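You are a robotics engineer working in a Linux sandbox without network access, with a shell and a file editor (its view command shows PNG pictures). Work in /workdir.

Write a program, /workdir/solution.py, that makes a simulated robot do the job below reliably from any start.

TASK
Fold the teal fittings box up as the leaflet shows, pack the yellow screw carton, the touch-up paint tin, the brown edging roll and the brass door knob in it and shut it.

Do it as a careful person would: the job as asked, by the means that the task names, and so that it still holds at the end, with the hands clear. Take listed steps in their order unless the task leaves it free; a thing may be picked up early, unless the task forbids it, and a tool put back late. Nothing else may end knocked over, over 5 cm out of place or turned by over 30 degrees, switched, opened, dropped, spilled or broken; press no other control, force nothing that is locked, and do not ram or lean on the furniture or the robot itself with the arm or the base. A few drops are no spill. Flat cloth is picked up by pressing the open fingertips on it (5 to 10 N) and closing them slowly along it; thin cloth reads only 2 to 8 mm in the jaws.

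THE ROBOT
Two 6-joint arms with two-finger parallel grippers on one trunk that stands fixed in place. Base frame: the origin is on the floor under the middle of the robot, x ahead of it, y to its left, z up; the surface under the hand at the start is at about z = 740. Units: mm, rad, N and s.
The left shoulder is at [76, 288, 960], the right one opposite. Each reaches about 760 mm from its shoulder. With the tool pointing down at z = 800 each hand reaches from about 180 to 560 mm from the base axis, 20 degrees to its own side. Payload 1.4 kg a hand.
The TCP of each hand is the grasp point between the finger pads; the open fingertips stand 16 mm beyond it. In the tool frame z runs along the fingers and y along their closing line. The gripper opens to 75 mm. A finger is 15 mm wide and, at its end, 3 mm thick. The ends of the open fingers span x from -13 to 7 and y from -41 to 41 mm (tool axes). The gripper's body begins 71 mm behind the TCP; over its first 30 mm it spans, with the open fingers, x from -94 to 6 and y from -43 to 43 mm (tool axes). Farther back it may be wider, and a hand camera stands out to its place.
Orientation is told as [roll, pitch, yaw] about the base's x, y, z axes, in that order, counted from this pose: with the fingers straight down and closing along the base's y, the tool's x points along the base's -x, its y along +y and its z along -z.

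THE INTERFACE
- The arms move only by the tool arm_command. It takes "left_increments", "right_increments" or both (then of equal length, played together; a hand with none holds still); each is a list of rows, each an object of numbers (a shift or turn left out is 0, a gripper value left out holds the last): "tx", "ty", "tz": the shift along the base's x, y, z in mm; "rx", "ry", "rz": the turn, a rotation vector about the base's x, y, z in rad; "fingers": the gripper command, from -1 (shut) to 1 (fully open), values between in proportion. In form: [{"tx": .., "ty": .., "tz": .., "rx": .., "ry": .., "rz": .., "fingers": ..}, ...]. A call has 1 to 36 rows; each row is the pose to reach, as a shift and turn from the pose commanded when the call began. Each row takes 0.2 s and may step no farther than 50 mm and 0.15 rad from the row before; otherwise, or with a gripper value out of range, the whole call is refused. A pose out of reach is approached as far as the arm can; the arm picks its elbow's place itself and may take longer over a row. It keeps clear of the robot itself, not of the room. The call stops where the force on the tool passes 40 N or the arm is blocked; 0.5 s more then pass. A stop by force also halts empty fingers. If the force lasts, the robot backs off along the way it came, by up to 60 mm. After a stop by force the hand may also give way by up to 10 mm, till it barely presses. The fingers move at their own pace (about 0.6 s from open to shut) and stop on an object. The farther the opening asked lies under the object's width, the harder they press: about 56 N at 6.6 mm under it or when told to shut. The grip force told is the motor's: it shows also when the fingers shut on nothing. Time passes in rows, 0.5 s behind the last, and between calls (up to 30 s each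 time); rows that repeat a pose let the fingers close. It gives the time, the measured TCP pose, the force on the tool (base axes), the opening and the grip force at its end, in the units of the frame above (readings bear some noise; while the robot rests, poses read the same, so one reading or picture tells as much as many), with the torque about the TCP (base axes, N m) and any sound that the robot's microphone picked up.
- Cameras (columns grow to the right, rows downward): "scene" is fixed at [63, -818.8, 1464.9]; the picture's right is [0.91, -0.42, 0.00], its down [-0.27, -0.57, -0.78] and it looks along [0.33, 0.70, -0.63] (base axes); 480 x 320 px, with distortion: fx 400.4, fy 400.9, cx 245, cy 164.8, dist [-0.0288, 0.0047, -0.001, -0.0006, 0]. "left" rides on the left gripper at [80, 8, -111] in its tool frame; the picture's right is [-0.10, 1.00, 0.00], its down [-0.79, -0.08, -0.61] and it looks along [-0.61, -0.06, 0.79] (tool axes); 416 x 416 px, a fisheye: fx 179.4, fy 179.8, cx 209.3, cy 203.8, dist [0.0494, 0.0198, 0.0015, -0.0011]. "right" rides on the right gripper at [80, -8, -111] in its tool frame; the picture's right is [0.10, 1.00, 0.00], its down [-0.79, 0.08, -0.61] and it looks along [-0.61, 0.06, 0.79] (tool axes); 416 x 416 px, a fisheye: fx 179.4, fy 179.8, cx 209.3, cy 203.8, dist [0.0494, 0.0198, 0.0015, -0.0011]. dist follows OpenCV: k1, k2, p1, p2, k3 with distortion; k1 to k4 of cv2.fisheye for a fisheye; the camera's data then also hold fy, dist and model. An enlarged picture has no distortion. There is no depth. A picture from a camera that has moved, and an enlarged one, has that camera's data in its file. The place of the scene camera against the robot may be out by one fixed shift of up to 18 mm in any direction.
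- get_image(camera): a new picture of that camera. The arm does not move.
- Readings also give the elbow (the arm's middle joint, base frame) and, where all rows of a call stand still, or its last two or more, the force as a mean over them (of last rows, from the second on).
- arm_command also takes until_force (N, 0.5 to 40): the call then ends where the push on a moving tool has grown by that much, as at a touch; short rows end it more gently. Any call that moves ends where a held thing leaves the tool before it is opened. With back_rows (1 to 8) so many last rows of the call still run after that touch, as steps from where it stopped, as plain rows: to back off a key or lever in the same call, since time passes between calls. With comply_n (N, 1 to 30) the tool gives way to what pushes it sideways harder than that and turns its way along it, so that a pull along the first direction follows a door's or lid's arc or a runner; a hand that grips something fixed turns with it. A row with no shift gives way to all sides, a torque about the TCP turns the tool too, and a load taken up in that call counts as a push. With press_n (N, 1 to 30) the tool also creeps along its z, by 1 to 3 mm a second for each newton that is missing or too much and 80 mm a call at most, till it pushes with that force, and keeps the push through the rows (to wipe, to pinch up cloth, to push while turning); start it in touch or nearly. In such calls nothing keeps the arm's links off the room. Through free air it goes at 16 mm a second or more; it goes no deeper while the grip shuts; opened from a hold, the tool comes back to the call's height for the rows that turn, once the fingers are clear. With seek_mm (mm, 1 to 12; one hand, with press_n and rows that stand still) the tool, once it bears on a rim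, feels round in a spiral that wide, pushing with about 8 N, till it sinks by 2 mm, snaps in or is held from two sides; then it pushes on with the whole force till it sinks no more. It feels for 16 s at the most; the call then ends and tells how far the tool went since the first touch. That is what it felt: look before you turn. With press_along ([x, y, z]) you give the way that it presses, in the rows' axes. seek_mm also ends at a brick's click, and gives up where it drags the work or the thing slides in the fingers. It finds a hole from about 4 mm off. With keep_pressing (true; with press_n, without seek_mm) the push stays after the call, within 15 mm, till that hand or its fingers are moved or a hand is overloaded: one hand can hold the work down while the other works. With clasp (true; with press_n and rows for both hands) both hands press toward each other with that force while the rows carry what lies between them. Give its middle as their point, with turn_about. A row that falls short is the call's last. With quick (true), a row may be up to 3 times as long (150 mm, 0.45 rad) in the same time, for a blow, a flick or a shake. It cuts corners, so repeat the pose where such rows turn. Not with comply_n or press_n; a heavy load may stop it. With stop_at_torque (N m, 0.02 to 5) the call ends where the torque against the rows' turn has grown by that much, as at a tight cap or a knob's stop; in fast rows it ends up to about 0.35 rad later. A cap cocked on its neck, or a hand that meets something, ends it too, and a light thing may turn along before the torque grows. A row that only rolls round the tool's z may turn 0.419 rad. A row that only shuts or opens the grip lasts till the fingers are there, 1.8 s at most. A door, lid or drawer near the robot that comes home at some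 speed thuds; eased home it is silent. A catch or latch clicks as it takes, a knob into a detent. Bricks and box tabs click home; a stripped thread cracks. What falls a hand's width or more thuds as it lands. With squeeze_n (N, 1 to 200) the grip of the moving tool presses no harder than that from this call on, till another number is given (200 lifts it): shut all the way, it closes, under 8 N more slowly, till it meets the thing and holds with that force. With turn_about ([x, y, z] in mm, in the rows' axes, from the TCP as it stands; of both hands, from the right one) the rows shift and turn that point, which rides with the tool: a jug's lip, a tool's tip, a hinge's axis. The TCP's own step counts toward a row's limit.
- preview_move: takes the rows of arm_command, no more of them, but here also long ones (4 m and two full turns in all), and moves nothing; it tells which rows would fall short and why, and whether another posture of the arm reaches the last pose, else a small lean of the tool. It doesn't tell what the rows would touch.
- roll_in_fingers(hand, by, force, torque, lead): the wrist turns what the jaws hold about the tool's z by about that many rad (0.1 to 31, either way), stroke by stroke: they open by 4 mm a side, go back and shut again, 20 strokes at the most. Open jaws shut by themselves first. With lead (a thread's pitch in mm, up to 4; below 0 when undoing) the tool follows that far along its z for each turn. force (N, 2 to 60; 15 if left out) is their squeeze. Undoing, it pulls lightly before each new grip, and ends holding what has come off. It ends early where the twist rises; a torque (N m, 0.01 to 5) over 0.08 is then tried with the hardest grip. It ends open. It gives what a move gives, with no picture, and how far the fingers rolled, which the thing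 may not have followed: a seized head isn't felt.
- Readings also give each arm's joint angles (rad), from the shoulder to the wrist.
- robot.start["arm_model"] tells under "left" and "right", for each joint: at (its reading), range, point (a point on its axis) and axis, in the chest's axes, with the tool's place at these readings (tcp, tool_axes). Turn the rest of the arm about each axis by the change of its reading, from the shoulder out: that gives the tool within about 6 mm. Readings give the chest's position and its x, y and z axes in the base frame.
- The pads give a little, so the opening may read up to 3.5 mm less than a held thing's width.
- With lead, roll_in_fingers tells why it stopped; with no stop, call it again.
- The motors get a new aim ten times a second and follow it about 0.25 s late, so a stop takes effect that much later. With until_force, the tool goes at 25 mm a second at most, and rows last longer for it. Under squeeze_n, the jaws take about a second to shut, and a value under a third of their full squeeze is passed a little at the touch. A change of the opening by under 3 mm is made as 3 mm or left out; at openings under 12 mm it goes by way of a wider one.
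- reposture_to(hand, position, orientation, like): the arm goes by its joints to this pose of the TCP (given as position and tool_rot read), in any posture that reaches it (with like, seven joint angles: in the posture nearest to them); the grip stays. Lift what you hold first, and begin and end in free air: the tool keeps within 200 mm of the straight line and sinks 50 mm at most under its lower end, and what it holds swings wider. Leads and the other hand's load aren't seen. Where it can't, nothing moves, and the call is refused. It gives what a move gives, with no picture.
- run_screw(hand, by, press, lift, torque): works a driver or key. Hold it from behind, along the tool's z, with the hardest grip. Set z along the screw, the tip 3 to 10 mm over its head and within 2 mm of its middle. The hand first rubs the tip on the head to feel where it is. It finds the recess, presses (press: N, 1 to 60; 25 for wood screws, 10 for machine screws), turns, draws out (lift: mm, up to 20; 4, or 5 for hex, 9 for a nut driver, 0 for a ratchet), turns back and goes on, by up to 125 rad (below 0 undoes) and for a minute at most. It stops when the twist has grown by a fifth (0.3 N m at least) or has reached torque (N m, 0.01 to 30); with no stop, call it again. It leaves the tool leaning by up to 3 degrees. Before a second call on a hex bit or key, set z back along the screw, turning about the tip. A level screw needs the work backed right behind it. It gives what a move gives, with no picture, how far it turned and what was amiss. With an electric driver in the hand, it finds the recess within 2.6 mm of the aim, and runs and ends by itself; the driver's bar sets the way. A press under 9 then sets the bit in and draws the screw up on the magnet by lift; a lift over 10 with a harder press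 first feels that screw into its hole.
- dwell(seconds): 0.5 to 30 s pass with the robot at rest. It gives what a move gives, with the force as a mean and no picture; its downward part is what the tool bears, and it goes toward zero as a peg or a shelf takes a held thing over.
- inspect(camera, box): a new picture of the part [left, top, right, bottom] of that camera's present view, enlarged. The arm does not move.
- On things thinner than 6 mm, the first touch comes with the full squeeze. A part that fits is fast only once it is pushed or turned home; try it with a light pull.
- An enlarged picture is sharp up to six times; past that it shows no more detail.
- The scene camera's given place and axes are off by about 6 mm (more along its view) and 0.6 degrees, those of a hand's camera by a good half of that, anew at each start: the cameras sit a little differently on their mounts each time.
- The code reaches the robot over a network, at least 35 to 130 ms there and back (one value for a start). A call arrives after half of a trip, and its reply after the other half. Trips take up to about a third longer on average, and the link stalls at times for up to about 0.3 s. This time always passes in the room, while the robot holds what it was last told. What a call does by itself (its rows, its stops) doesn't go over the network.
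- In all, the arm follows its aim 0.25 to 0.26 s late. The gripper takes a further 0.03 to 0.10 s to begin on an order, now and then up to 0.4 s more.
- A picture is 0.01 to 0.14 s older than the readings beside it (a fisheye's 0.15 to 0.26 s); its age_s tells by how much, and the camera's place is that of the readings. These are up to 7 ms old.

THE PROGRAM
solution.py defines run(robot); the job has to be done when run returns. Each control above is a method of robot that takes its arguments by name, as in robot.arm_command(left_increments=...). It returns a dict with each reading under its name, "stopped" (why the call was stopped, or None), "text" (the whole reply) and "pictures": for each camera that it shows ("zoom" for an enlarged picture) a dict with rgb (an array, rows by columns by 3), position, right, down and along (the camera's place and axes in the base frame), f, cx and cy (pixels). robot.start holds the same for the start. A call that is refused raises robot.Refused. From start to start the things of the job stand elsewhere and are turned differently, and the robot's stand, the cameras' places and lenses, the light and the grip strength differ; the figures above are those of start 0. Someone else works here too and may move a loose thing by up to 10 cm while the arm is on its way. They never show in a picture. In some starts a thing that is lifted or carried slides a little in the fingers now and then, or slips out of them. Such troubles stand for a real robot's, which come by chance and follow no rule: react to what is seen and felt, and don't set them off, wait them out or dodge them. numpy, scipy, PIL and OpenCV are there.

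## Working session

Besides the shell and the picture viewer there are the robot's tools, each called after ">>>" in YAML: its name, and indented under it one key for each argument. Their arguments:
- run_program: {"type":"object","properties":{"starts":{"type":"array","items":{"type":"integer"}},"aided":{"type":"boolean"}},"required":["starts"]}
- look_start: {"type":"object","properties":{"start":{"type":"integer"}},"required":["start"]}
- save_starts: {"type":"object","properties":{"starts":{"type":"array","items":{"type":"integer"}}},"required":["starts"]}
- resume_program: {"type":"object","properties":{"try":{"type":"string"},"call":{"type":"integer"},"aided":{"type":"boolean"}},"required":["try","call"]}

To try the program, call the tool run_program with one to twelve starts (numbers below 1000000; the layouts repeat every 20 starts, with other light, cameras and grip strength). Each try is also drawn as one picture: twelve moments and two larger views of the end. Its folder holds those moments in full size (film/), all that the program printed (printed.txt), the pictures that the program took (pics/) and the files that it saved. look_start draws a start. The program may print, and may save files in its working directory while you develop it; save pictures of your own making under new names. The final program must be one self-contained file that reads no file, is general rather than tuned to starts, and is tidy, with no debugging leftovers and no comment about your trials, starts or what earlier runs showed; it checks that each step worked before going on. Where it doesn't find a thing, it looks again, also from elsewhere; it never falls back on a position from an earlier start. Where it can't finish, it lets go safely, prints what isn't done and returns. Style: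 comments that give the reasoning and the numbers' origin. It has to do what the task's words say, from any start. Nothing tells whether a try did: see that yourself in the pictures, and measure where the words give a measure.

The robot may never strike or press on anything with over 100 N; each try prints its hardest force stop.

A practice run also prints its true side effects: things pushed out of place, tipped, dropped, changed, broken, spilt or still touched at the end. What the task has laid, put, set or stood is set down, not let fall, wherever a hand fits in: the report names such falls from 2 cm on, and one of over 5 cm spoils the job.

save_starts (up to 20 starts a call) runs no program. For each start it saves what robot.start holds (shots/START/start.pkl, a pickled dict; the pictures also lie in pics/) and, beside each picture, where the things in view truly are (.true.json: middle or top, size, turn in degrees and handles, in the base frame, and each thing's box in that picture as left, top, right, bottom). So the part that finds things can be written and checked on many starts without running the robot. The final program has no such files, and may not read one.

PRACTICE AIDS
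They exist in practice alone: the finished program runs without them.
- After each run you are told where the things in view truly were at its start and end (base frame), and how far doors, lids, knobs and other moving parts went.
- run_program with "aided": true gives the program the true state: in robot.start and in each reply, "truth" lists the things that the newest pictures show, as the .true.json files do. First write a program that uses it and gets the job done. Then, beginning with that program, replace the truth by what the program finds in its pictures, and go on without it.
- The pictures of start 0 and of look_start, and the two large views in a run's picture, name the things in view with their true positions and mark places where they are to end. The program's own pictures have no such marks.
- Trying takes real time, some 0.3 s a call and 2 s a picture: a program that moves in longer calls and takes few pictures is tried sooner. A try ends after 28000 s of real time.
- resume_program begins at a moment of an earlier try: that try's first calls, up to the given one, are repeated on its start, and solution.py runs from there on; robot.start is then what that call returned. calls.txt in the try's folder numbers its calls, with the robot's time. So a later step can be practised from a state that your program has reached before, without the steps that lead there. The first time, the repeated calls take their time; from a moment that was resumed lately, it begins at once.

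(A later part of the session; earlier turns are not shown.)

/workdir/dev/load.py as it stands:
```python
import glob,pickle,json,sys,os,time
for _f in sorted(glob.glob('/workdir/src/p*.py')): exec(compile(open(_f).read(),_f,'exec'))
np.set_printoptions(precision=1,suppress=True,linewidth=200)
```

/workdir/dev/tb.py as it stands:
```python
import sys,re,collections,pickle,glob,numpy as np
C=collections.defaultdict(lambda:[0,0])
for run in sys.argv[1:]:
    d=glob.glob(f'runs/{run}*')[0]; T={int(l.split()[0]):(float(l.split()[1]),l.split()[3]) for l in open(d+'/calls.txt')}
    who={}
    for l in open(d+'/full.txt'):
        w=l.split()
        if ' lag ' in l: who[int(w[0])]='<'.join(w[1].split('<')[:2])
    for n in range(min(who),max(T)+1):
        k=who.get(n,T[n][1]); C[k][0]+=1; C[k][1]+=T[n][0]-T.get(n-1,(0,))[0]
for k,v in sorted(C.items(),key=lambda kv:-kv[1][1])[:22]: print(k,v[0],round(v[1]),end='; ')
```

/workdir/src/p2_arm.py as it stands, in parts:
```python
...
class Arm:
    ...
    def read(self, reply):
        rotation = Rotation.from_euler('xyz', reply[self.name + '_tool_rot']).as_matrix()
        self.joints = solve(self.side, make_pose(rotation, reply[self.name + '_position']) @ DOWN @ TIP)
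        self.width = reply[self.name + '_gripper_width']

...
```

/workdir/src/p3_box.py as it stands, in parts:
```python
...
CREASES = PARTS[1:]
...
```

```bash
cd /workdir && cat src/p5_room.py src/p6_worker.py
```

```text
# ---------------------------------------------------------------- the things to pack

def yellowness(view):
    return np.clip(((view.rgb[..., 1] - view.rgb[..., 2]) / (view.rgb.sum(-1) + 30) - 0.08) / 0.08, 0, 1)


def tealness(view):
    return np.clip(-view.warmth / 0.15, 0, 1)


def brownness(view):
    red, green, _ = np.moveaxis(cv2.GaussianBlur(view.rgb, (0, 0), 0.7), -1, 0)
    return np.clip(((red - green) / (red + green + 1) - 0.12) / 0.06, 0, 1)


def lightness(view):
    return np.log(view.rgb[..., 1] + 10)


# A thing shows by a colour: on a face at a height, with half-sizes (one if round) and a hole, and some way
# down its sides.  The least contrast that counts is some 60 % of what a good picture gives.
Mark = namedtuple('Mark', 'colour height half hole skirt least')
# Its mark from afar and from close by, the width that is gripped, and its place in the box (u, v).
Thing = namedtuple('Thing', 'far near width slot')
CARTON = Mark(yellowness, 24, (31, 21), 0, 24, 0.55)
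TIN = Mark(tealness, 30, (21,), 0, 4, 0.5)
KNOB = Mark(yellowness, 19, (16,), 0, 4, 0.5)
THINGS = {
    'screw carton': Thing(CARTON, CARTON, 42, (31, 45)),
    'paint tin': Thing(TIN, TIN, 42, (-27, 40)),
    # The roll is nearly the table's colour, but its core is a light ring.
    'edging roll': Thing(Mark(brownness, 22, (27,), 0, 22, 0.2), Mark(lightness, 22, (15,), 12, 0, 0.2), 54, (33, -42)),
    'door knob': Thing(KNOB, KNOB, 32, (-25, -42)),
}


def mark_pattern(mark, yaw, drift, cell):
    """Weights that give the mean colour on the mark less the mean around it; drift is where its foot appears."""
    around = np.arange(-60, 61, cell)
    inside = np.zeros((len(around),) * 2, np.float32)
    for part in np.linspace(0, mark.skirt / mark.height, 6):
        x, y = around[None] - part * drift[0], around[:, None] - part * drift[1]
        if len(mark.half) == 1:
            depth = mark.half[0] - np.hypot(x, y)
        else:
            depth = np.minimum(mark.half[0] - abs(x * cosd(yaw) + y * sind(yaw)),
                               mark.half[1] - abs(y * cosd(yaw) - x * sind(yaw)))
        inside = np.maximum(inside, np.clip(depth / cell + 0.5, 0, 1))
    inside *= np.hypot(around[None], around[:, None]) >= mark.hole
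    border = 2 * int((4 if mark.hole else 10) / cell) + 1
    rim = cv2.dilate(inside, cv2.getStructuringElement(cv2.MORPH_ELLIPSE, (border, border))) - inside
    return (inside / inside.sum() - rim / rim.sum()).astype(np.float32)


def best_match(seen, mark, xs, ys, yaws, drift=(0, 0), allowed=True):
    yaws = yaws if len(mark.half) > 1 else [0]
    scores = np.array([cv2.filter2D(seen.astype(np.float32), -1, mark_pattern(mark, yaw, drift, xs[1] - xs[0]))
                       for yaw in yaws]) * allowed
    turn, row, column = np.unravel_index(scores.argmax(), scores.shape)
    return np.array([xs[column], ys[row], yaws[turn]], float), scores.max()


def pinpoint(mark, view, near, floor=0):
    """The mark's place within 32 mm of where it is thought to be, and its contrast, from one close picture."""
    around = np.arange(-90, 91)
    xs, ys = near[0] + around, near[1] + around
    points = ground(xs, ys, floor + mark.height)
    seen = view.sample(mark.colour(view), points)
    drift = (view.eye[:2] - near[:2]) * mark.height / (view.eye[2] - TABLE - floor)
    allowed = np.hypot(around[None], around[:, None]) < 32
    place, _ = best_match(seen, mark, xs, ys, np.arange(0, 180, 12), drift, allowed)
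    return best_match(seen, mark, xs, ys, place[2] + np.arange(-8, 9, 2), drift, allowed)


def spot(thing, views, allowed):
    """The thing's place on the whole table, or None; steep, near views count most, and the best has to confirm it."""
    points = ground(MAP_X, MAP_Y, thing.far.height)
    weights = np.array([view.in_sight(points) * (view.eye[2] - TABLE) ** 2 / norm(points - view.eye) ** 4 for view in views])
    seen = np.array([view.sample(thing.far.colour(view), points) for view in views])
    seen = (seen * weights).sum(0) / (weights.sum(0) + 1e-8)
    found = []
    for _ in range(4):
        guess, contrast = best_match(seen, thing.far, MAP_X, MAP_Y, np.arange(0, 180, 15), allowed=allowed)
        around = norm(points[..., :2] - guess[:2]) < 40
        place, close_contrast = pinpoint(thing.near, views[weights[:, around].min(1).argmax()], guess)
        found.append((contrast / thing.far.least + close_contrast / thing.near.least, place))
        allowed = allowed & ~around
    score, place = max(found, key=lambda candidate: candidate[0])
    return place if score > 2 else None


# ---------------------------------------------------------------- keeping clear

# The hand as balls in the fingertips' frame: x, y, z, radius, and the share of the opening added to y.
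HAND = np.array([(x, y * k, z, radius, share * k) for x, y, z, radius, share in (
    (0, 0, -8, 8, 0.5), (-30, 4, -42, 12, 0.5), (-4, 6, -45, 11, 0.5), (-4, 11, -78, 12, 0.5), (-84, 10, -82, 12, 0.5),
    (-91, 43, -124, 12, 0), (-3, 55, -113, 12, 0), (-47, 50, -118, 12, 0)) for k in (1, -1)]
                + [(-47, 0, -150, 38, 0), (-47, 0, -217, 55, 0), (86, 0, -135, 22, 0), (50, 0, -151, 10, 0), (20, 0, -158, 10, 0)])
FINGER_BALLS = 6
# The robot keeps its hands off its mounting block (front, top) and the arms' feet (radius, top), as preview_move tells.
BLOCK, COLUMN, OWN_MARGIN = (160, 860), (56, 1015), 10
THING_RADIUS = 34
AMPLE = 20                                  # mm of clearance past which more is no better


def hand_centres(gap):
    return HAND[:, :3] + np.outer(HAND[:, 4], [0, gap, 0])


def balls(side, poses, gap):
    """Centres and radii of balls that hold the hand and the forearm, and the joint angles."""
    joints = solve(side, poses)
    pivots = chain(side, joints)[1]
    hand = apply(poses, hand_centres(gap))
    forearm = pivots[..., 3:4, :] + np.linspace(0, 1, 5)[:, None] * (pivots[..., 2:3, :] - pivots[..., 3:4, :])
    return np.concatenate([hand, forearm], -2), np.r_[HAND[:, 3], 60, [38] * 4], joints


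def gap_between(centres, radii, others, other_radii):
    """Least distance between two sets of balls, for each of a stack of the first."""
    distances = norm(centres[..., :, None, :] - others[..., None, :, :])
    return (distances - radii[:, None] - other_radii).min((-1, -2))


def off_body(points):
    """Distance from the block and the feet."""
    x, y, z = np.moveaxis(points, -1, 0)
    beside = np.array([x - BLOCK[0], np.hypot(x - 60, abs(y) - FOOT) - COLUMN[0]])
    above = np.array([z - BLOCK[1], z - COLUMN[1]])
    return (np.hypot(np.maximum(beside, 0), np.maximum(above, 0)) + np.minimum(np.maximum(beside, above), 0)).min(0)


def cell_of(points):
    return tuple(np.clip((points[..., k] - axis[0]) / CELL + 0.5, 0, len(axis) - 1).astype(int)
                 for k, axis in ((1, MAP_Y), (0, MAP_X)))


class Room:
    """What stands on the table, and where the table ends."""

    def __init__(self, arms):
        self.arms = arms
        self.free = np.full((len(MAP_Y), len(MAP_X)), 200.0)    # distance to anything that must stay untouched
        self.bare = self.free                                   # distance to anything that isn't bare table
        self.charted = False
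        self.edge = (0, 0)                                      # the near edge, as x = a y + b
        self.things = {}                                        # name: x, y, yaw
        self.barred = []                                        # (side, pose) that the robot would not go to

    def chart(self, views, box):
        """Table is what shows as wood from several sides; what never does, beyond the near edge, stands on it."""
        points = ground(MAP_X, MAP_Y, 0)
        seen = np.array([card_or_wood(view.sample(view.warmth, points)) for view in views])
        sight = np.array([view.in_sight(points) for view in views])
        wood = ((seen < 0) & sight).sum(0) >= np.maximum(0.4 * sight.sum(0), 1)
        blank = np.isfinite(box.depth(np.array([400, 0, 1e5]), points.reshape(-1, 3) - [400, 0, 1e5]))
        table = cv2.morphologyEx((wood | blank.reshape(wood.shape)).astype(np.uint8), cv2.MORPH_OPEN, np.ones((5, 5)))
        rows = abs(MAP_Y) < 450
        ys, xs = MAP_Y[rows], MAP_X[table[rows].argmax(1)]
        slope = np.median((xs[100:] - xs[:-100]) / (100 * CELL))
        self.edge = slope, np.median(xs - slope * ys)
        self.bare = CELL * distance_transform_edt(cv2.morphologyEx(table, cv2.MORPH_CLOSE, np.ones((3, 3))))
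        # Patches narrower than 60 mm are the things to pack, their shadows and the table's joints.
        taken = ((table == 0) & (self.inside_edge(points) > 120)).astype(np.uint8)
        self.free = CELL * distance_transform_edt(cv2.morphologyEx(taken, cv2.MORPH_OPEN, np.ones((15, 15))) == 0)

    def distance(self, points, things=()):
        """From the fixtures, and from these things."""
        return np.min([self.free[cell_of(points)]]
                      + [norm(points[..., :2] - self.things[name][:2]) - THING_RADIUS for name in things], 0)

    def inside_edge(self, points):
        return points[..., 0] - np.polyval(self.edge, points[..., 1])

    def clearance(self, side, poses, gap=40, things=()):
        """The tightest margin at each pose, in mm; a joint's last rad counts as 150 mm."""
        centres, radii, joints = balls(side, poses, gap)
        z = centres[..., 2]
        # The robot's own limits go by what its joints read, not by where the hand truly is.
        joints = joints - self.arms[side].errors[:6]
        margins = [150 * (np.minimum(joints - JOINT_LOW, JOINT_HIGH - joints) - 0.05),
                   130 * (1 - np.cos(joints[..., 2:3] - 0.24)) / 0.7 - 6,       # what reach is left
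                   off_body(apply(chain(side, joints)[0], hand_centres(gap))) - HAND[:, 3] - OWN_MARGIN,
                   off_body(centres[..., :len(HAND), :]) - HAND[:, 3],
                   2 * (z - radii - TABLE)[..., FINGER_BALLS:],
                   np.maximum(self.distance(centres), z - TABLE - 280) - radii - 8]
        margins += [np.maximum(norm(centres[..., :2] - self.things[name][:2]) - THING_RADIUS, z - TABLE - 30) - radii
                    for name in things]
        margins += [norm(centres - balls(side, pose, gap)[0]).max(-1, keepdims=True) / 2 - 16
                    for barred_side, pose in self.barred if barred_side == side]
        return np.concatenate(margins, -1).min(-1)


# ---------------------------------------------------------------- choosing a way

# One way to make a move: the hand, its key poses in the frame of the box or a thing, its opening, its
# clearance from the card, a handicap in mm of clearance, and what the move needs to know to go this way.
Option = namedtuple('Option', 'side poses gap free cost choice')
BOTH = (LEFT, RIGHT)
ON_TABLE = table_pose(0, 0, 0)


def options(sides, poses, gap, card, cost, choice):
    """The same poses for each of these hands; the fingers may touch the card, the rest of the hand not."""
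    poses = np.array(poses)
    free = gap_between(apply(poses, hand_centres(gap)[FINGER_BALLS:]), HAND[FINGER_BALLS:, 3], card, 0).min()
    return [Option(side, poses, gap, min(AMPLE, 2 * free + 8), cost, choice) for side in sides]


def card_points(angles, without=()):
    """The card in the box's own frame."""
    return Shape((0, 0, 0), angles).points(without) - [0, 0, TABLE]


def mirrored(side, x, y, z, heading, tilt, roll):
    """A pose given for the left hand, for either hand."""
    return shift(x, y * side, z) @ pointing(heading * side, tilt, roll * side)


def backed(pose, distance):
    return pose @ shift(0, 0, -distance)


def raised(pose, height):
    return shift(0, 0, height) @ pose


# ---------------------------------------------------------------- getting about and looking

# Out of the other arm's way, with the camera turned to the box.
REST = (310, 430, 860, 15, 0, -42)
# First the table from high up, then the blank from low down, in poses as varied as those of the work.
HIGH_VIEWS = [(340, 230, 930, -20, 0, 0), (440, 150, 900, -70, 0, 0), (490, 260, 900, 0, 30, 0),
              (420, 260, 900, 85, 0, 0), (400, 420, 900, 10, 0, 0)]
LOW_VIEWS = [(420, 110, 820, 0, 20, -40), (490, 60, 830, -25, 35, 0), (430, 60, 820, 0, 25, 35),
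             (380, 40, 820, -30, 0, 0), (420, 80, 820, 55, -15, 0), (340, 120, 820, -110, 0, 0)]
WIDE_REACHES = (50, 30, 18, 10, 5, 3)       # for the pictures of an arm whose errors aren't known yet


class Worker:
    """Moves about and looks, whatever the job."""

    def __init__(self, robot):
        self.motion = Motion(robot)
        self.arms = self.motion.arms
        self.eyes = Eyes(self.arms)
        self.room = Room(self.arms)
        self.gains = {camera: white_balance(picture) for camera, picture in robot.start['pictures'].items()}
        self.scene = View(robot.start['pictures']['scene'], self.gains['scene'])
        self.loose = None                   # the creases that were worked on since the last look

    @property
    def box(self):
        return self.eyes.box

    def other(self, arm):
        return self.arms[-arm.side]

    def way(self, pose, gap=None, push=NO_PUSH):
        """A way-point given in the box's frame."""
        return Way(self.box.pose @ pose, gap, self.box.pose[:3, :3] @ push)

    def ways(self, poses):
        return [self.way(pose) for pose in poses]

    def move(self, arm, ways, **pace):
        self.motion.move({arm: ways}, **pace)

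    def rate(self, option, places, things=()):
        """The option's tightest margin, less its handicap, with its frame at each of these places."""
        poses = table_pose(*np.transpose(places))[:, None] @ option.poses
        return np.minimum(self.room.clearance(option.side, poses, option.gap, things).min(1), option.free) - option.cost

    def choose(self, choices, place=None, beside=None, things=None):
        """The best option here, and its rating; beside is the pose or poses that the other hand has meanwhile."""
        place = self.box.place if place is None else place
        ratings = []
        for option in choices:
            rating = self.rate(option, [place], self.room.things if things is None else things)[0]
            if beside is not None:
                centres, radii, _ = balls(-option.side, np.reshape(beside, (-1, 4, 4)), 10)
                apart = gap_between(*balls(option.side, table_pose(*place) @ option.poses, option.gap)[:2],
                                    centres.reshape(-1, 3), np.tile(radii, len(centres)))
                rating = min(rating, apart.min() - option.cost)
            ratings.append(rating)
        return choices[np.argmax(ratings)], max(ratings)

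    def route(self, arm, goal):
        """Up, across by the joints and down again, as low as the box, the room and the other arm allow."""
        start, other = arm.aim(), self.other(arm)
        others = balls(other.side, other.aim(), other.width)[:2]
        card, home = self.box.points()[::2], np.array([330, 330 * arm.side])
        best = -np.inf, None
        for back, height in itertools.product((0, 50, 120), (815, 850, 890, 940, 1000)):
            ends = [make_pose(pose[:3, :3], [*(pose[:2, 3] + back * unit(home - pose[:2, 3])), max(pose[2, 3], height)])
                    for pose in (start, goal)]
            first, last = solve(arm.side, np.array(ends))
            across = chain(arm.side, np.linspace(first, last, int(abs(last - first).max() / 0.15) + 2))[0]
            poses = np.array([blend(start, ends[0], 0.6), *across, blend(goal, ends[1], 0.6)])
            centres, radii, _ = balls(arm.side, poses, max(arm.gap, 40))
            # Near its two ends a path may be as close to the card as they are.
            leeway = np.maximum(0, 45 - np.minimum(*[norm(poses[:, :3, 3] - end[:3, 3]) for end in (start, goal)]))
            score = min(AMPLE, self.room.clearance(arm.side, poses, arm.gap, self.room.things).min(),
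                        gap_between(centres, radii, *others).min() - 15,
                        (gap_between(centres, radii, card, 0) + leeway).min()) - height / 60 - back / 30
            if score > best[0]:
                best = score, across
        across = best[1]
        rows = np.cumsum([0] + [rows_between(*pair, 41, 7.3) for pair in zip(across, across[1:])])
        stations = np.interp(sweep(0, rows[-1], 1), rows, np.arange(len(rows)))
        return [blend(across[int(at)], across[int(np.ceil(at))], at % 1) for at in stations] + [goal]

    def travel(self, arm, goal, gap=None):
        arm.bias = np.zeros(6)
        self.move(arm, [Way(pose, gap) for pose in self.route(arm, goal)], step=43, turn=7.7, hold=1,
                  squeeze=None if gap is None else 200)
        if not arm.in_step:
            self.motion.get_in_step(arm)

    def rest(self, arm):
        pose = mirrored(arm.side, *REST)
        if norm(arm.aim()[:3, 3] - pose[:3, 3]) > 20:
            self.travel(arm, pose, 75)

    def picture(self, arm):
        return View(self.motion.call('get_image', camera=arm.name)['pictures'][arm.name], self.gains[arm.name], arm)

    def scene_picture(self):
        """The scene camera's view of the box, enlarged."""
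        self.scene.correct(self.eyes.state)
        pixels = self.scene.project(self.box.points())
        low, high = np.clip([pixels.min(0) - 25, pixels.max(0) + 25], 0, self.scene.rgb.shape[1::-1]).astype(int)
        reply = self.motion.call('inspect', camera='scene', box=[*low.tolist(), *high.tolist()])
        return View(reply['pictures']['zoom'], self.gains['scene'])

    def tour(self, arm, poses):
        """Pictures from those of these poses that are clear of the room."""
        for numbers in poses:
            pose = mirrored(arm.side, *numbers)
            if self.room.clearance(arm.side, pose, 75) > 0:
                self.travel(arm, pose, 75)
                yield self.picture(arm)
        self.rest(arm)

    def survey(self):
        """Find the blank, learn the errors of the arms and cameras from it, and map the table."""
        for arm in self.arms.values():
            self.motion.get_in_step(arm)
        self.rest(self.arms[RIGHT])
        high = [view for arm in self.arms.values() for view in self.tour(arm, HIGH_VIEWS)]
        self.eyes.aim(high)
        self.eyes.expect_place(self.eyes.search(high, np.arange(-180, 180, 6)), 35)
        for view in high:
            self.eyes.admit([view])
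            self.eyes.fit([view], WIDE_REACHES)
        self.eyes.admit(high)
        self.room.chart(high, self.box)
        for arm in self.arms.values():
            views = [view for view in high if view.side == arm.side]
            for view in self.tour(arm, LOW_VIEWS):
                views.append(view)
                self.eyes.admit([view])
                self.eyes.fit([view])
            self.eyes.fit_mount(views)
        scene = [self.scene_picture()]
        self.eyes.admit(scene + high)
        self.eyes.fit(scene, WIDE_REACHES)
        self.look()
        self.room.charted = True
        return high

    def look(self, slack=8):
        """See where the box and its loose creases are: from where the hands stand, else from better places."""
        views = [self.picture(arm) for arm in self.arms.values()] + [self.scene_picture()]
        if not self.eyes.track(views, slack, self.loose):
            raise Trouble('the box does not look as expected')
        self.loose = None

    def hover(self, arm, pose, gap):
        """Go to a pose in the box's frame; a picture from there corrects the moves that follow."""
        self.travel(arm, self.box.pose @ pose, gap)
        if not self.eyes.track([self.picture(arm)], 3):
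            raise Trouble('the box has moved')

    def view_pose(self, arm, target):
        """A clear pose with the camera 25 cm from a point, looking at it aslant."""
        heading = np.degrees(np.arctan2(target[1] - FOOT * arm.side, target[0] - 60))
        card, choices = self.box.points() - [0, 0, TABLE], []
        for turn, tilt, distance in itertools.product((0, -30, 30), (25, 40, 10), (130, 180)):
            pose = shift(*target - [0, 0, TABLE]) @ pointing(heading + turn, tilt) @ shift(-80, 0, -distance)
            choices += options([arm.side], [pose, backed(pose, -70)], 75, card, len(choices) / 4, pose)
        return ON_TABLE @ self.choose(choices, (0, 0, 0), self.other(arm).aim())[0].choice

    def find_box(self):
        """Look from both sides, and search the whole table if the box is not about where it was."""
        views = [self.scene_picture()]
        for arm in self.arms.values():
            views.append(self.picture(arm))
            self.travel(arm, self.view_pose(arm, apply(self.box.pose, [50, 0, 20])), 75)
            views.append(self.picture(arm))
            self.rest(arm)
        before = self.eyes.state.copy(), self.eyes.covariance.copy()
        if not self.eyes.track(views, 10, self.loose):
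            self.eyes.state, self.eyes.covariance = before
            self.eyes.aim(views)
            self.eyes.expect_place(self.eyes.search(views, np.arange(-60, 61, 5)), 10)
            if not self.eyes.track(views, 10, self.loose):
                raise Trouble('the box is not to be found')
        self.loose = None
```

```bash
cd /workdir && cat dev/devlog.py; cat dev/ed.py; cat dev/ckload.py; ls runs | tail -20; ls runs/050_start0
```

```text
# ======== dev harness (not part of the final program)
import pickle, sys, os, time, glob
np.set_printoptions(precision=1,suppress=True,linewidth=200,legacy='1.25')
CFG=dict(resume=None,override=False,stop=None,verbose=True,troubles=99)
N=[0]; SPENT={}; JL=[]; TRUTH={}; TRACKS=[]; CK={}; JOB=[]; PICS={}; LAST={}
SHORT={p:''.join(w[0] for w in p.split()) for p in CREASES}; SHORT.update({'lid':'lid','flap':'flap'})
def note_truth(r):
    for t in r.get('truth',[]):
        TRUTH[t['name'].replace('teal fittings box ','').replace('lid wing','wing').replace('lid flap','flap')]=(N[0],t)
def tang(p): return TRUTH[p][1]['now'] if p in TRUTH else np.nan
def tplace():
    if 'teal fittings box' not in TRUTH: return np.full(3,np.nan)
    b=TRUTH['teal fittings box'][1]; return np.array([*b['centre'][:2],(b['yaw']+270)%360-180])
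def say(*a):
    if CFG['verbose']: print(N[0],*a)
    with open('full.txt','a') as f: print(N[0],*a,file=f)
def quiet(*a):
    with open('full.txt','a') as f: print(N[0],*a,file=f)
def ints(x): return ','.join('%.0f'%v for v in x)
def caller():
    f=sys._getframe(2); names=[]
    while f:
        if f.f_code.co_name not in('call','send','move','_logged','<listcomp>','until','run','_until','_run','<genexpr>','_track','_picture'): names.append(f.f_code.co_name)
        if f.f_code.co_name=='run': break
        f=f.f_back
    return '<'.join(names[:3])
_call=Motion.call
def _logged(self,name,**kw):
    t0=time.time(); q0={s:a.joints for s,a in self.arms.items()}
    r=_call(self,name,**kw); N[0]+=1; SPENT[name]=SPENT.get(name,np.zeros(2))+[1,time.time()-t0]; LAST['t']=r.get('t',LAST.get('t'))
    for a in self.arms.values():
        if a.name+'_increments' in kw: JL.append((N[0],caller(),a.side,q0[a.side],a.joints,a.wanted,solve(a.side,a.command),a.sense.copy(),a.push.copy(),len(kw[a.name+'_increments'])))
    pass; note_truth(r); LAST['r']=r
    odd=[l for l in r['text'].split('\n') if l and not l.startswith(('stops so far','t:','left_','right_','chest','left joints','right joints'))]
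    if name=='arm_command' and JOB:
        j=JOB[0]; inv=np.linalg.inv(j.box.pose)
        for a in self.arms.values():
            if a.name+'_increments' in kw or r['stopped'] or norm(a.push)>1:
                quiet(caller(),a.name[0],ints(apply(inv,a.aim()[:3,3])),'lag',ints(inv[:3,:3]@a.lag()),'F',ints(inv[:3,:3]@r[a.name+'_contact_force']),'w%.1f'%a.width,
                      ' '.join(f'{SHORT[p]}{tang(p)}' for p in (j.loose.creases if j.loose else ()) if TRUTH.get(p,(0,))[0]==N[0]))
        if odd: say('!!',caller(),[o[:70] for o in odd]); quiet(odd)
    return r
Motion.call=_logged
_vinit=View.__init__
def _view(self,picture,gains,arm=None):
    _vinit(self,picture,gains,arm); self.n=N[0]
    PICS[N[0]]=(dict(picture),gains,arm and (arm.side,arm.joints.copy(),arm.sense.copy()),{k:v[1] for k,v in TRUTH.items()})
View.__init__=_view
_track0=Eyes.track
def _track(self,views,slack,loose=None):
    rec=dict(n=N[0],state=self.state.copy(),cov=self.covariance.copy(),views=[v.n for v in views],slack=slack,loose=loose and (loose.creases,np.array(loose.choices)),
             truth={p:tang(p) for p in CREASES},tplace=tplace(),who=caller()); before=self.box.place
    ok=_track0(self,views,slack,loose); rec['after']=self.state.copy(); TRACKS.append(rec)
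    tally=sum(v.outline_tally(self.box) for v in views); A=self.box.angles
    bad=[p for p in CREASES if abs(A[p]-tang(p))>(5 if p not in FRONT+BACK else 9) and TRUTH[p][0]>=views[0].n]
    show=[p for p in CREASES if p in bad or (loose and p in loose.creases)]
    (say if bad or not ok else quiet)('see',rec['who'],'OK' if ok else 'NO',ints(tally),'at',ints(self.box.place),'by',ints(self.box.place-before),'err',ints(self.box.place-tplace()),
        *[f'{SHORT[p]} {A[p]:.0f}/{tang(p)}'+'*'*(p in bad) for p in show])
    if CFG['override']:
        for p in bad: self.expect(p,tang(p),2)
        return True
    return ok
Eyes.track=_track
def dump(j):
    plain=lambda o,skip=():{k:v for k,v in vars(o).items() if k not in skip}
    return pickle.dumps(dict(arms={s:plain(a) for s,a in j.arms.items()},clicks=j.motion.clicks,state=j.eyes.state,cov=j.eyes.covariance,room=plain(j.room,("arms",)),
        job=plain(j,('motion','arms','eyes','room','scene','loose','carried')),loose=j.loose and tuple(j.loose),scene=PICS[0],truth=TRUTH))
def restore(j,blob):
    d=pickle.loads(blob)
    for s,a in j.arms.items(): vars(a).update(d['arms'][s])
    j.motion.clicks=d['clicks']; j.eyes.state,j.eyes.covariance=d['state'],d['cov']; j.eyes.publish(); vars(j.room).update(d['room']); vars(j).update(d['job'])
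    j.loose=d['loose'] and Loose(*d['loose']); TRUTH.update(d['truth']); j.room.arms=j.arms; j.room.barred=[]
class Halt(BaseException): pass
_until0=Job.until
def _until(self,what,done,step,tries):
    if LAST.get('skip'):
        if what!=LAST['skip']: return
        LAST['skip']=None
    if CFG['stop'] and CFG['stop'] in what: CK[N[0]]=(what,dump(self)); raise Halt
    def stepped():
        CK[N[0]]=(what,dump(self)); quiet('--',what,LAST.get('t'))
        try: step()
        except Trouble as t:
            say('TROUBLE',what,t); CFG['troubles']-=1
            if CFG['troubles']<=0: raise Halt
            raise
    _until0(self,what,done,stepped,tries)
Job.until=_until
_jinit=Job.__init__
def _init(self,robot):
    note_truth(robot.start)
    if CFG['resume']:
        run,call=CFG['resume']; what,blob=pickle.load(open(glob.glob(f'/workdir/runs/{run}_*/ck.pkl' if len(run)==3 else f'/workdir/runs/{run}/ck.pkl')[0],'rb'))[call]
        robot.start.setdefault('pictures',{}); robot.start['pictures']={'scene':pickle.loads(blob)['scene'][0]}
        _jinit(self,robot); restore(self,blob); N[0]=call; LAST['skip']=what
    else: _jinit(self,robot)
    JOB.append(self)
Job.__init__=_init
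_pin0=pinpoint
def pinpoint(mark,view,near,floor=0):
    p,c=_pin0(mark,view,near,floor)
    if caller().split('<')[0]!='spot': quiet('pinpoint',caller(),ints(p),'off',ints((p-near)[:2]),'%.2f'%c)
    return p,c
_run=run
def run(robot):
    t0=time.time()
    try: _run(robot)
    except Halt: print('halted')
    finally:
        print('calls',N[0],'real',round(time.time()-t0),'sim',LAST['t'],{k[:5]:ints(v) for k,v in SPENT.items()},'truth',' '.join(f'{SHORT[p]}{tang(p)}' for p in CREASES) if TRUTH else '')
        pickle.dump(CK,open('ck.pkl','wb')); pickle.dump(JL,open('jl.pkl','wb')); pickle.dump((TRACKS,PICS),open('tracks.pkl','wb'))
def sub(p,*pairs):
    p='/workdir/'+p; s=open(p).read()
    for a,b in zip(pairs[::2],pairs[1::2]):
        assert s.count(a)==1,(p,a,s.count(a))
        s=s.replace(a,b)
    open(p,'w').write(s)
exec(open('dev/load.py').read()); exec(open('dev/fake.py').read())
def job_at(run,call=None):
    CK=pickle.load(open(glob.glob(f'runs/{run}*/ck.pkl')[0],'rb')); what,blob=CK[call or max(CK)]; d=pickle.loads(blob)
    j=Job(Fake(pickle.load(open('shots/0/start.pkl','rb'))))
    for s,a in j.arms.items(): vars(a).update(d['arms'][s])
    j.eyes.state,j.eyes.covariance=d['state'],d['cov']; j.eyes.publish(); vars(j.room).update({k:v for k,v in d['room'].items() if k!='arms'}); vars(j).update(d['job']); j.room.barred=[]
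    return j
039_start12
039_start14
039_start15
039_start16
039_start17
039_start2
039_start3
039_start7
039_start8
040_start0
041_start0
042_start0
043_start0
044_start0
045_start0
046_start0
047_start0
048_start0
049_start0
050_start0
calls.txt
ck.pkl
film
film.png
full.txt
jl.pkl
pics
printed.txt
solution.py
tracks.pkl
```

```bash
cd /workdir && sed -n '/-- folding the left wing/,$p' runs/050_start0/full.txt | cut -c1-170 | awk 'NR<=60' ; echo ......; sed -n '/-- raising the back/,$p' runs/050_start0/full.txt | cut -c1-170 | grep -v "travel<" | head -150
```

```text
570 -- folding the left wing in None
571 travel<travel<hover l 205,101,48 lag -0,1,-1 F -1,-0,2 w75.0 
572 see hover<prise<raise_panel OK 97,0 at 259,-121,38 by 2,-1,0 err 12,-1,1
573 prise<raise_panel<stepped l 206,102,15 lag -1,2,-2 F 0,0,3 w75.0 
574 settle<prise<raise_panel l 205,101,15 lag -0,2,-2 F -1,2,-1 w75.0 
575 settle<prise<raise_panel l 206,102,14 lag -1,-0,-2 F 1,-1,-1 w75.0 
576 prise<raise_panel<stepped l 205,101,3 lag -2,1,1 F 1,0,17 w74.8 lw6.0
577 prise<raise_panel<stepped l 205,98,3 lag -2,2,0 F 1,3,21 w67.6 lw6.6
578 prise<raise_panel<stepped l 205,97,11 lag -2,1,1 F 2,5,20 w64.8 lw30.6
579 prise<raise_panel<stepped l 205,93,17 lag -2,5,-0 F 2,4,18 w50.2 lw44.7
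580 prise<raise_panel<stepped l 205,101,64 lag 0,-2,1 F 0,-6,-1 w74.8 lw20.9
583 see look<raise_panel<stepped OK 359,3 at 257,-121,38 by -2,-0,-1 err 10,-0,1 lw 21/20.9
583 -- folding the left wing in 1103.6
584 travel<travel<hover l 205,127,43 lag -2,3,-3 F -1,-1,2 w25.8 
585 see hover<fold<raise_panel OK 117,0 at 259,-122,38 by 2,-1,0 err 12,-1,1
586 fold<raise_panel<stepped l 205,128,12 lag -3,4,-2 F 2,-1,4 w25.8 
587 settle<fold<raise_panel l 206,128,12 lag -0,0,-0 F 1,1,-4 w25.8 
588 fold<raise_panel<stepped l 205,114,12 lag 1,-0,-2 F -1,2,2 w25.8 lw20.9
589 grip_card<crease<fold l 205,110,22 lag 3,-7,5 F 0,-0,-3 w1.9 lw46.5
590 crease<fold<raise_panel l 205,90,29 lag 1,-5,2 F -2,6,2 w1.9 lw93.3
591 crease<fold<raise_panel l 205,107,24 lag 0,-4,-0 F -1,1,4 w1.9 lw54.3
592 let_go<crease<fold l 205,142,73 lag 1,-1,1 F 1,-2,-2 w75.0 lw46.4
595 see look<raise_panel<stepped OK 397,3 at 259,-126,38 by 0,-3,-0 err 10,0,1 lw 50/46.4
595 -- folding the left wing in 1120.2
596 travel<travel<rest l 381,408,120 lag 1,-0,1 F -5,-1,-1 w75.0 
597 travel<travel<hover r 221,134,51 lag 1,-1,-1 F -7,-6,0 w26.2 
598 see hover<fold<raise_panel OK 117,1 at 260,-127,39 by 1,-1,1 err 11,-1,2
599 fold<raise_panel<stepped r 220,125,39 lag -4,0,-9 F 10,6,-4 w26.2 
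600 settle<fold<raise_panel r 220,125,39 lag -0,-1,-1 F 1,0,-3 w26.2 
601 fold<raise_panel<stepped r 221,103,16 lag 1,1,4 F 9,6,-2 w26.2 lw46.4
602 grip_card<crease<fold r 221,103,16 lag 2,0,4 F 3,3,-0 w1.9 lw50.2
603 crease<fold<raise_panel r 221,77,12 lag 2,-3,7 F -6,2,3 w1.9 lw142.5
605 crease<fold<raise_panel r 221,93,20 lag 2,-0,9 F -5,-2,0 w1.9 lw86.2
606 let_go<crease<fold r 196,95,74 lag 2,-0,5 F 8,2,-2 w74.7 lw84.9
609 see look<raise_panel<stepped OK 539,6 at 266,-125,40 by 6,2,1 err 10,1,2 lw 88/84.9
609 -- folding the right wing in 1155.2
610 travel<travel<hover r 205,-101,48 lag -2,-3,-0 F 1,-1,1 w74.7 
611 see hover<prise<raise_panel OK 90,0 at 264,-124,39 by -2,1,-0 err 8,2,1
612 prise<raise_panel<stepped r 205,-103,15 lag -3,-0,0 F 0,-1,2 w74.7 
613 settle<prise<raise_panel r 206,-100,14 lag -2,1,-1 F -7,1,0 w74.7 
614 settle<prise<raise_panel r 206,-100,14 lag -1,1,-1 F -4,1,1 w74.7 
615 prise<raise_panel<stepped r 205,-101,3 lag 1,1,-2 F -2,1,16 w74.7 rw1.2
616 prise<raise_panel<stepped r 205,-98,3 lag 0,-3,-2 F 1,-2,16 w68.5 rw1.2
617 prise<raise_panel<stepped r 205,-96,14 lag 0,-2,-3 F 3,-4,18 w63.1 rw31.0
618 prise<raise_panel<stepped r 205,-102,64 lag 2,1,-3 F 4,-2,-2 w73.0 rw9.8
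621 see look<raise_panel<stepped OK 525,1 at 267,-125,39 by 3,-1,-0 err 11,1,1 rw 10/9.8
621 -- folding the right wing in 1170.2
622 travel<travel<hover r 205,-101,48 lag 0,0,1 F 1,-0,2 w73.0 
623 see hover<prise<raise_panel OK 91,0 at 266,-124,39 by -1,1,-0 err 10,2,1
624 prise<raise_panel<stepped r 205,-103,15 lag -3,3,-2 F 1,-0,1 w73.0 
625 settle<prise<raise_panel r 205,-101,14 lag -2,1,-1 F -6,2,1 w73.0 
626 settle<prise<raise_panel r 205,-101,14 lag 1,-2,1 F -9,3,1 w73.0 
627 prise<raise_panel<stepped r 205,-101,3 lag 1,-3,-1 F 2,-1,15 w73.0 rw9.8
628 prise<raise_panel<stepped r 205,-98,3 lag -0,-6,-2 F 1,-2,16 w61.9 rw10.1
629 prise<raise_panel<stepped r 205,-94,10 lag -0,-8,-2 F -3,-4,16 w55.0 rw32.2
630 prise<raise_panel<stepped r 205,-89,15 lag -0,-17,-3 F -2,-4,20 w39.4 rw43.7
631 prise<raise_panel<stepped r 205,-102,65 lag 1,-1,-4 F -6,2,-0 w74.8 rw19.7
634 see look<raise_panel<stepped OK 487,1 at 267,-125,40 by 1,-1,1 err 11,1,1 rw 20/19.7
634 -- folding the right wing in 1186.4
635 travel<travel<hover r -10,-97,64 lag -0,1,1 F 1,1,4 w39.9 
......
719 -- raising the back wall 1331.7
722 see hover<take_hold<hold_side OK 131,3 at 268,-5,39 by -0,0,0 err 9,1,1
723 take_hold<hold_side<raise_back r -0,-96,27 lag 0,3,-1 F -4,-0,2 w40.0 
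724 grip_card<take_hold<hold_side r 0,-97,27 lag 1,3,-2 F -3,0,-0 w2.1 
726 see hover<raise_back<stepped OK 174,1 at 266,-4,40 by -1,1,0 err 8,1,1
727 raise_back<stepped l 205,94,21 lag -2,1,5 F 3,-1,5 w29.5 
728 grip_card<crease<raise_back l 204,93,20 lag -2,2,5 F 2,-0,4 w1.9 lid-0.0
729 crease<raise_back<stepped l 91,94,131 lag 2,2,-0 F 5,3,1 w2.1 lid13.7
731 crease<raise_back<stepped l 170,94,92 lag -3,2,1 F -3,2,0 w2.1 lid4.2
732 let_go<crease<raise_back l 165,98,151 lag -0,-1,2 F 0,0,-3 w75.0 bw28.0 lid-0.2
735 see look<raise_back<stepped OK 395,18 at 267,-6,40 by 1,-1,0 err 9,0,1 bw 28/28.0 lid 0/-0.2
735 -- packing the screw carton 1367.7
739 see hover<take_hold<bring OK 121,2 at 267,-5,40 by -0,1,0 err 9,1,1
740 take_hold<bring<pack r -0,-97,27 lag -1,2,-1 F -5,1,3 w40.0 
741 grip_card<take_hold<bring r 0,-97,27 lag -1,2,-2 F -3,0,0 w2.1 
742 bring<pack<stepped r 95,-177,27 lag -3,2,-1 F -5,2,-0 w2.1 
745 see look<bring<pack OK 523,25 at 383,-11,45 by -2,-1,0 err 9,2,1 wt 74/84.3*
749 pinpoint pick<pack<stepped 338,400,20 off -2,1 0.83
750 pick<pack<stepped l 260,321,41 lag -3,1,-2 F -1,1,2 w66.0 
751 settle<pick<pack l 260,321,41 lag 1,-1,-0 F -1,1,-2 w66.0 
752 pick<pack<stepped l 260,321,9 lag -4,1,-3 F -1,-1,2 w66.0 
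753 pick<pack<stepped l 260,321,9 lag -4,1,-3 F -1,-0,2 w41.7 
755 see hover<pack<stepped OK 142,4 at 383,-11,46 by -0,-0,0 err 9,3,2
757 settle<put<pack l 29,45,75 lag 1,2,-1 F -0,0,-4 w41.7 
758 settle<put<pack l 29,45,75 lag 0,-2,3 F -0,0,-4 w41.7 
759 put<pack<stepped l 31,45,12 lag -0,-1,1 F -1,0,-0 w41.7 
760 put<pack<stepped l 31,45,82 lag 2,-4,3 F 0,-1,-2 w74.5 
761 -- packing the paint tin 1412.2
763 pinpoint pick<pack<stepped 439,422,0 off -3,1 0.92
764 pick<pack<stepped l 349,263,41 lag -2,2,-1 F 2,-2,2 w65.5 
765 settle<pick<pack l 350,265,41 lag -3,0,-2 F 1,-0,-0 w65.5 
766 settle<pick<pack l 349,263,41 lag 0,-1,-1 F 4,-2,-2 w65.5 
767 pick<pack<stepped l 349,263,9 lag -2,1,-2 F 1,-1,2 w65.5 
768 pick<pack<stepped l 349,263,9 lag -2,1,-3 F -1,-0,3 w40.4 
770 see hover<pack<stepped OK 126,1 at 384,-11,46 by 1,0,0 err 10,3,2
772 put<pack<stepped l -27,40,12 lag -1,2,1 F -1,-1,3 w40.4 
773 put<pack<stepped l -27,40,82 lag 1,1,-0 F -0,-0,-2 w75.0 
774 -- packing the edging roll 1436.1
777 pinpoint pick<pack<stepped 520,-399,0 off 0,1 0.37
778 pick<pack<stepped r -183,-370,41 lag 0,4,-2 F -3,4,2 w75.0 
779 settle<pick<pack r -181,-368,41 lag -1,3,-2 F -3,8,1 w75.0 
780 settle<pick<pack r -181,-368,41 lag 0,-2,2 F -2,5,1 w75.0 
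781 pick<pack<stepped r -182,-369,9 lag -2,1,-2 F -2,6,2 w75.0 
782 pick<pack<stepped r -182,-369,9 lag -3,1,-4 F -2,2,1 w52.4 
784 see hover<pack<stepped OK 160,3 at 383,-12,45 by -0,-1,-0 err 9,2,1
786 settle<put<pack r 33,-40,74 lag -2,1,-0 F -9,2,0 w52.4 
787 put<pack<stepped r 33,-42,13 lag 1,0,1 F 0,1,2 w52.4 
788 put<pack<stepped r 33,-42,83 lag -1,1,0 F 2,-1,-2 w75.0 
789 -- packing the door knob 1463.0
791 pinpoint pick<pack<stepped 346,-399,0 off 2,1 0.79
792 pick<pack<stepped r -302,-246,41 lag 1,1,-1 F -1,0,2 w55.9 
793 pick<pack<stepped r -302,-246,9 lag -0,3,-1 F -0,-0,3 w55.9 
794 pick<pack<stepped r -302,-246,9 lag 0,3,-2 F -1,-2,2 w30.4 
796 see hover<pack<stepped OK 116,3 at 384,-12,45 by 1,0,-0 err 10,2,1
798 settle<put<pack r -25,-40,74 lag -2,0,-1 F -1,1,-3 w30.4 
799 settle<put<pack r -25,-40,74 lag 2,-0,0 F 3,0,-1 w30.4 
800 put<pack<stepped r -25,-42,13 lag 1,1,-0 F -0,0,1 w30.4 
801 put<pack<stepped r -25,-42,83 lag 3,0,3 F 0,1,-3 w75.0 
802 -- shutting the lid 1484.9
805 see hover<shut<stepped OK 154,0 at 383,-9,46 by -1,3,0 err 9,5,2
806 shut<stepped l 1,40,96 lag 5,-2,1 F 2,2,3 w0.0 bw90.5 lid16.4
808 see hover<shut<stepped NO 67,94 at 381,-11,53 by -1,-2,8 err 39,42,-1 lid 51/16.5*
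809 shut<stepped l -6,40,83 lag 2,-0,-0 F 1,1,2 w0.0 bw90.5 lid15.7
809 shut<stepped r -91,-50,77 lag -3,3,-3 F -5,4,2 w0.0 bw90.5 lid15.7
810 settle<shut<stepped l -6,40,83 lag 0,-0,-1 F 2,-3,-1 w0.0 bw90.5 lid15.5
811 settle<shut<stepped r -92,-52,77 lag -1,1,0 F 0,-1,-4 w0.0 bw90.5 lid15.5
812 shut<stepped r -59,-50,76 lag -1,-0,-2 F -3,2,0 w0.0 bw90.5 lid15.5
813 shut<stepped l -12,40,65 lag -0,-8,12 F 2,1,7 w0.0 bw90.5 lid15.6
813 shut<stepped r -63,-50,62 lag -0,1,-2 F 0,0,4 w0.0 bw90.5 lid15.6
813 TROUBLE shutting the lid the flap is caught on the wall
```

View /workdir/runs/050_start0/film.png

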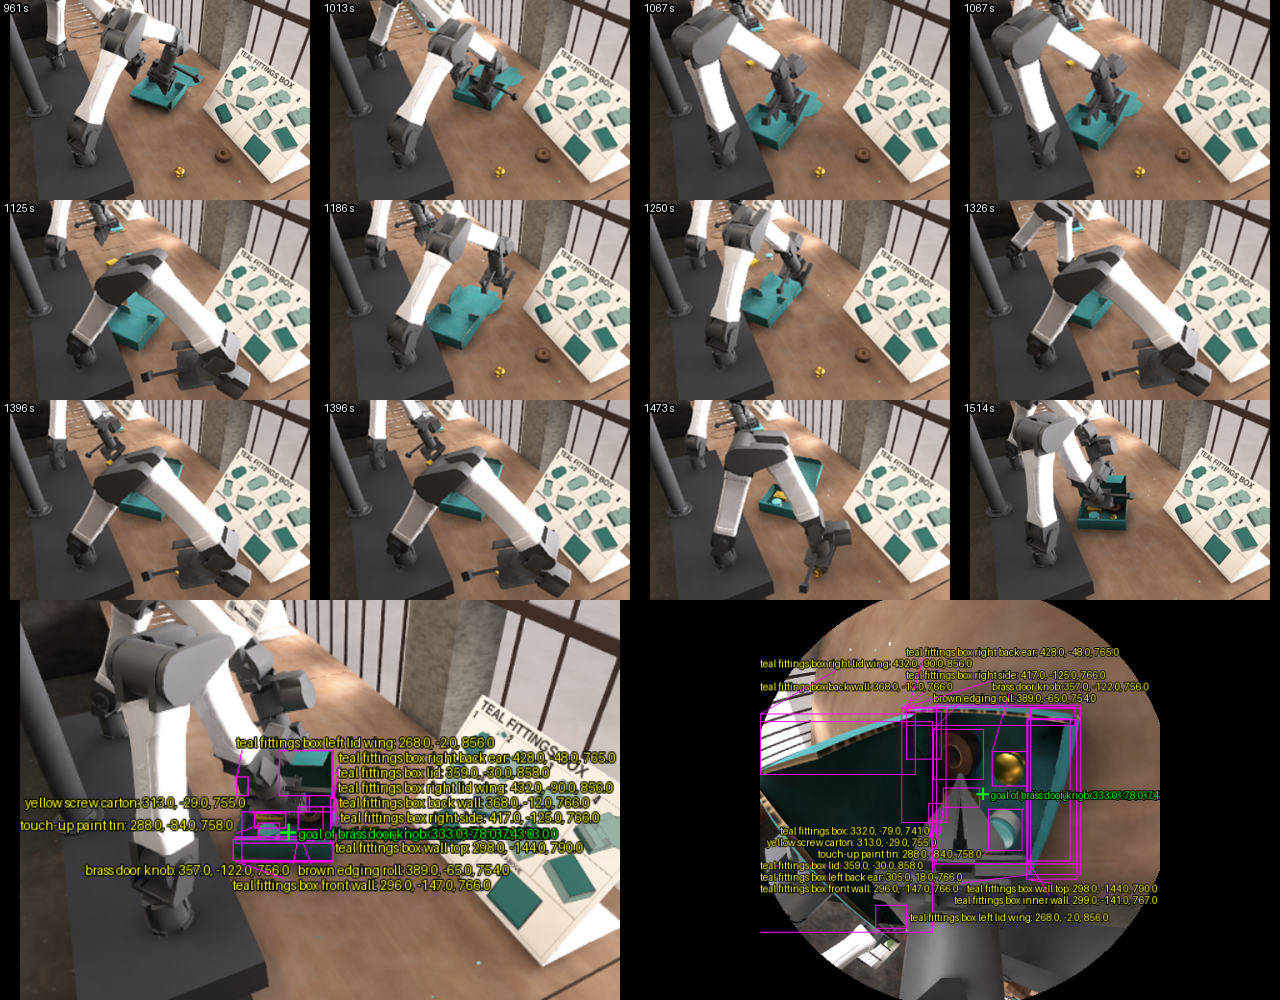

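```bash
cd /workdir && cat > /tmp/a.py <<'E'
import pickle,glob,numpy as np
exec(open('dev/load.py').read())
for run in ('049','050'):
    T,P=pickle.load(open(glob.glob(f'runs/{run}*/tracks.pkl')[0],'rb'))
    last=None
    for r in T:
        t=r['truth']; est=dict(zip(CREASES,r['after'][3:17]))
        row=[t[p] for p in ('left side','right side','left back ear','right back ear','left front ear','right front ear','front wall','wall top','inner wall')]
        if row!=last: print(run,r['n'],r['who'][:28],row,'est',[round(est[p]) for p in ('left side','right side')])
        last=row
E
python3 /tmp/a.py | cut -c1-150; python3 dev/tb.py 050 2>&1 | head -30; cat runs/050_start0/printed.txt | tail -3
```

```text
049 498 hover<press<lock_front [85.8, 85.3, 86.4, 86.5, 85.9, 85.9, 51.9, 43.7, 69.3] est [86, 86]
049 504 hover<roll_front<lock_front [85.7, 85.2, 86.4, 86.5, 85.8, 85.8, 51.7, 43.7, 69.3] est [86, 87]
049 514 hover<press<lock_front [88.1, 88.1, 86.4, 86.4, 89.7, 89.7, 90.2, 65.8, 114.0] est [89, 88]
049 525 hover<press<lock_front [88.3, 88.3, 86.3, 86.4, 89.7, 89.6, 90.0, 69.2, 110.9] est [89, 88]
049 535 hover<press<lock_front [88.3, 88.3, 86.3, 86.4, 89.7, 89.6, 90.0, 69.5, 110.6] est [89, 87]
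049 546 look<lock_front<form_front [89.0, 89.0, 86.3, 86.3, 89.7, 89.6, 89.4, 84.7, 94.4] est [89, 90]
049 555 look<bring<raise_panel [89.0, 91.0, 86.3, 86.3, 89.7, 89.6, 89.4, 84.7, 94.4] est [89, 91]
050 572 hover<prise<raise_panel [89.0, 91.0, 86.3, 86.3, 89.7, 89.6, 89.4, 84.7, 94.4] est [87, 92]
050 583 look<raise_panel<stepped [88.9, 91.0, 86.3, 86.3, 89.7, 89.6, 89.4, 84.7, 94.4] est [86, 92]
050 595 look<raise_panel<stepped [88.9, 90.9, 86.3, 86.3, 89.7, 89.6, 89.4, 84.7, 94.4] est [89, 92]
050 598 hover<fold<raise_panel [88.9, 90.9, 86.3, 86.3, 89.7, 89.6, 89.4, 84.6, 94.5] est [89, 92]
050 609 look<raise_panel<stepped [88.9, 90.9, 86.2, 86.2, 89.7, 89.6, 89.4, 84.6, 94.5] est [89, 92]
050 636 hover<take_hold<bring [88.9, 90.9, 86.2, 86.2, 89.7, 89.6, 89.4, 84.5, 94.6] est [89, 91]
050 668 look<raise_panel<stepped [88.9, 90.8, 86.1, 86.2, 89.7, 89.6, 89.4, 84.5, 94.6] est [89, 92]
050 692 look<raise_panel<stepped [88.9, 90.8, 86.0, 86.0, 89.7, 89.6, 89.4, 84.5, 94.7] est [88, 92]
050 705 look<raise_panel<stepped [88.9, 90.8, 85.9, 86.0, 89.7, 89.6, 89.4, 84.5, 94.7] est [88, 92]
050 722 hover<take_hold<hold_side [88.9, 90.8, 85.9, 86.0, 89.7, 89.6, 89.4, 84.4, 94.7] est [88, 92]
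050 735 look<raise_back<stepped [88.9, 91.2, 86.8, 87.0, 89.7, 89.6, 89.4, 84.3, 94.8] est [88, 93]
050 745 look<bring<pack [88.9, 91.2, 86.7, 86.9, 89.7, 89.6, 89.4, 84.3, 94.8] est [88, 92]
050 808 hover<shut<stepped [88.9, 91.2, 90.1, 90.0, 89.7, 89.6, 89.4, 84.3, 94.8] est [88, 93]
travel<travel 36 129; prise<raise_panel 28 54; dwell 4 43; crease<fold 12 35; pick<pack 12 23; put<pack 8 22; fold<raise_panel 12 15; let_go<crease 7 15; grip_card<crease 7 13; shut<stepped 4 13; get_image 57 9; settle<fold 8 7; settle<prise 8 7; let_go<travel 3 6; crease<raise_back 2 6; grip_card<take_hold 3 5; settle<pick 5 4; settle<put 5 4; bring<pack 1 4; bring<raise_panel 1 4; take_hold<bring 2 3; inspect 14 2; 813 TROUBLE shutting the lid the flap is caught on the wall
halted
calls 813 real 706 sim 1513.5 {'arm_c': '168,523', 'get_i': '57,73', 'inspe': '14,10', 'dwell': '4,71'} truth fw89.4 wt84.3 iw94.8 bw90.5 lid15.6 flap86.3 ls88.9 lfe89.7 lbe90.1 lw84.7 rs91.2 rfe89.6 rbe90.0 rw87.2
```

```bash
cd /workdir && ls runs/050_start0/pics | tail -30 | tr '\n' ' '; cat > /tmp/a.py <<'E'
import pickle,glob,numpy as np,cv2
exec(open('dev/load.py').read())
T,P=pickle.load(open(glob.glob('runs/050*/tracks.pkl')[0],'rb'))
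print([ (k,P[k][2] and P[k][2][0]) for k in P if k>735])
ims=[np.asarray(P[k][0]['rgb']) for k in (761,774,789,802,755,770,784,796)]
im=np.vstack([np.hstack(ims[:4]),np.hstack(ims[4:])])
cv2.imwrite('/tmp/m.png',im[...,::-1])
E
python3 /tmp/a.py
```

```text
814_zoom.json 814_zoom.png 818_left.json 818_left.png 825_left.json 825_left.png 831_left.json 831_left.png 833_left.json 833_left.png 840_left.json 840_left.png 844_left.json 844_left.png 847_right.json 847_right.png 854_right.json 854_right.png 859_right.json 859_right.png 861_right.json 861_right.png 867_right.json 867_right.png 873_right.json 873_right.png 876_left.json 876_left.png 879_right.json 879_right.png [(739, -1), (743, 1), (744, -1), (745, None), (749, 1), (755, 1), (761, 1), (763, 1), (770, 1), (774, 1), (777, -1), (784, -1), (789, -1), (791, -1), (796, -1), (802, -1), (805, 1), (808, -1)]
```

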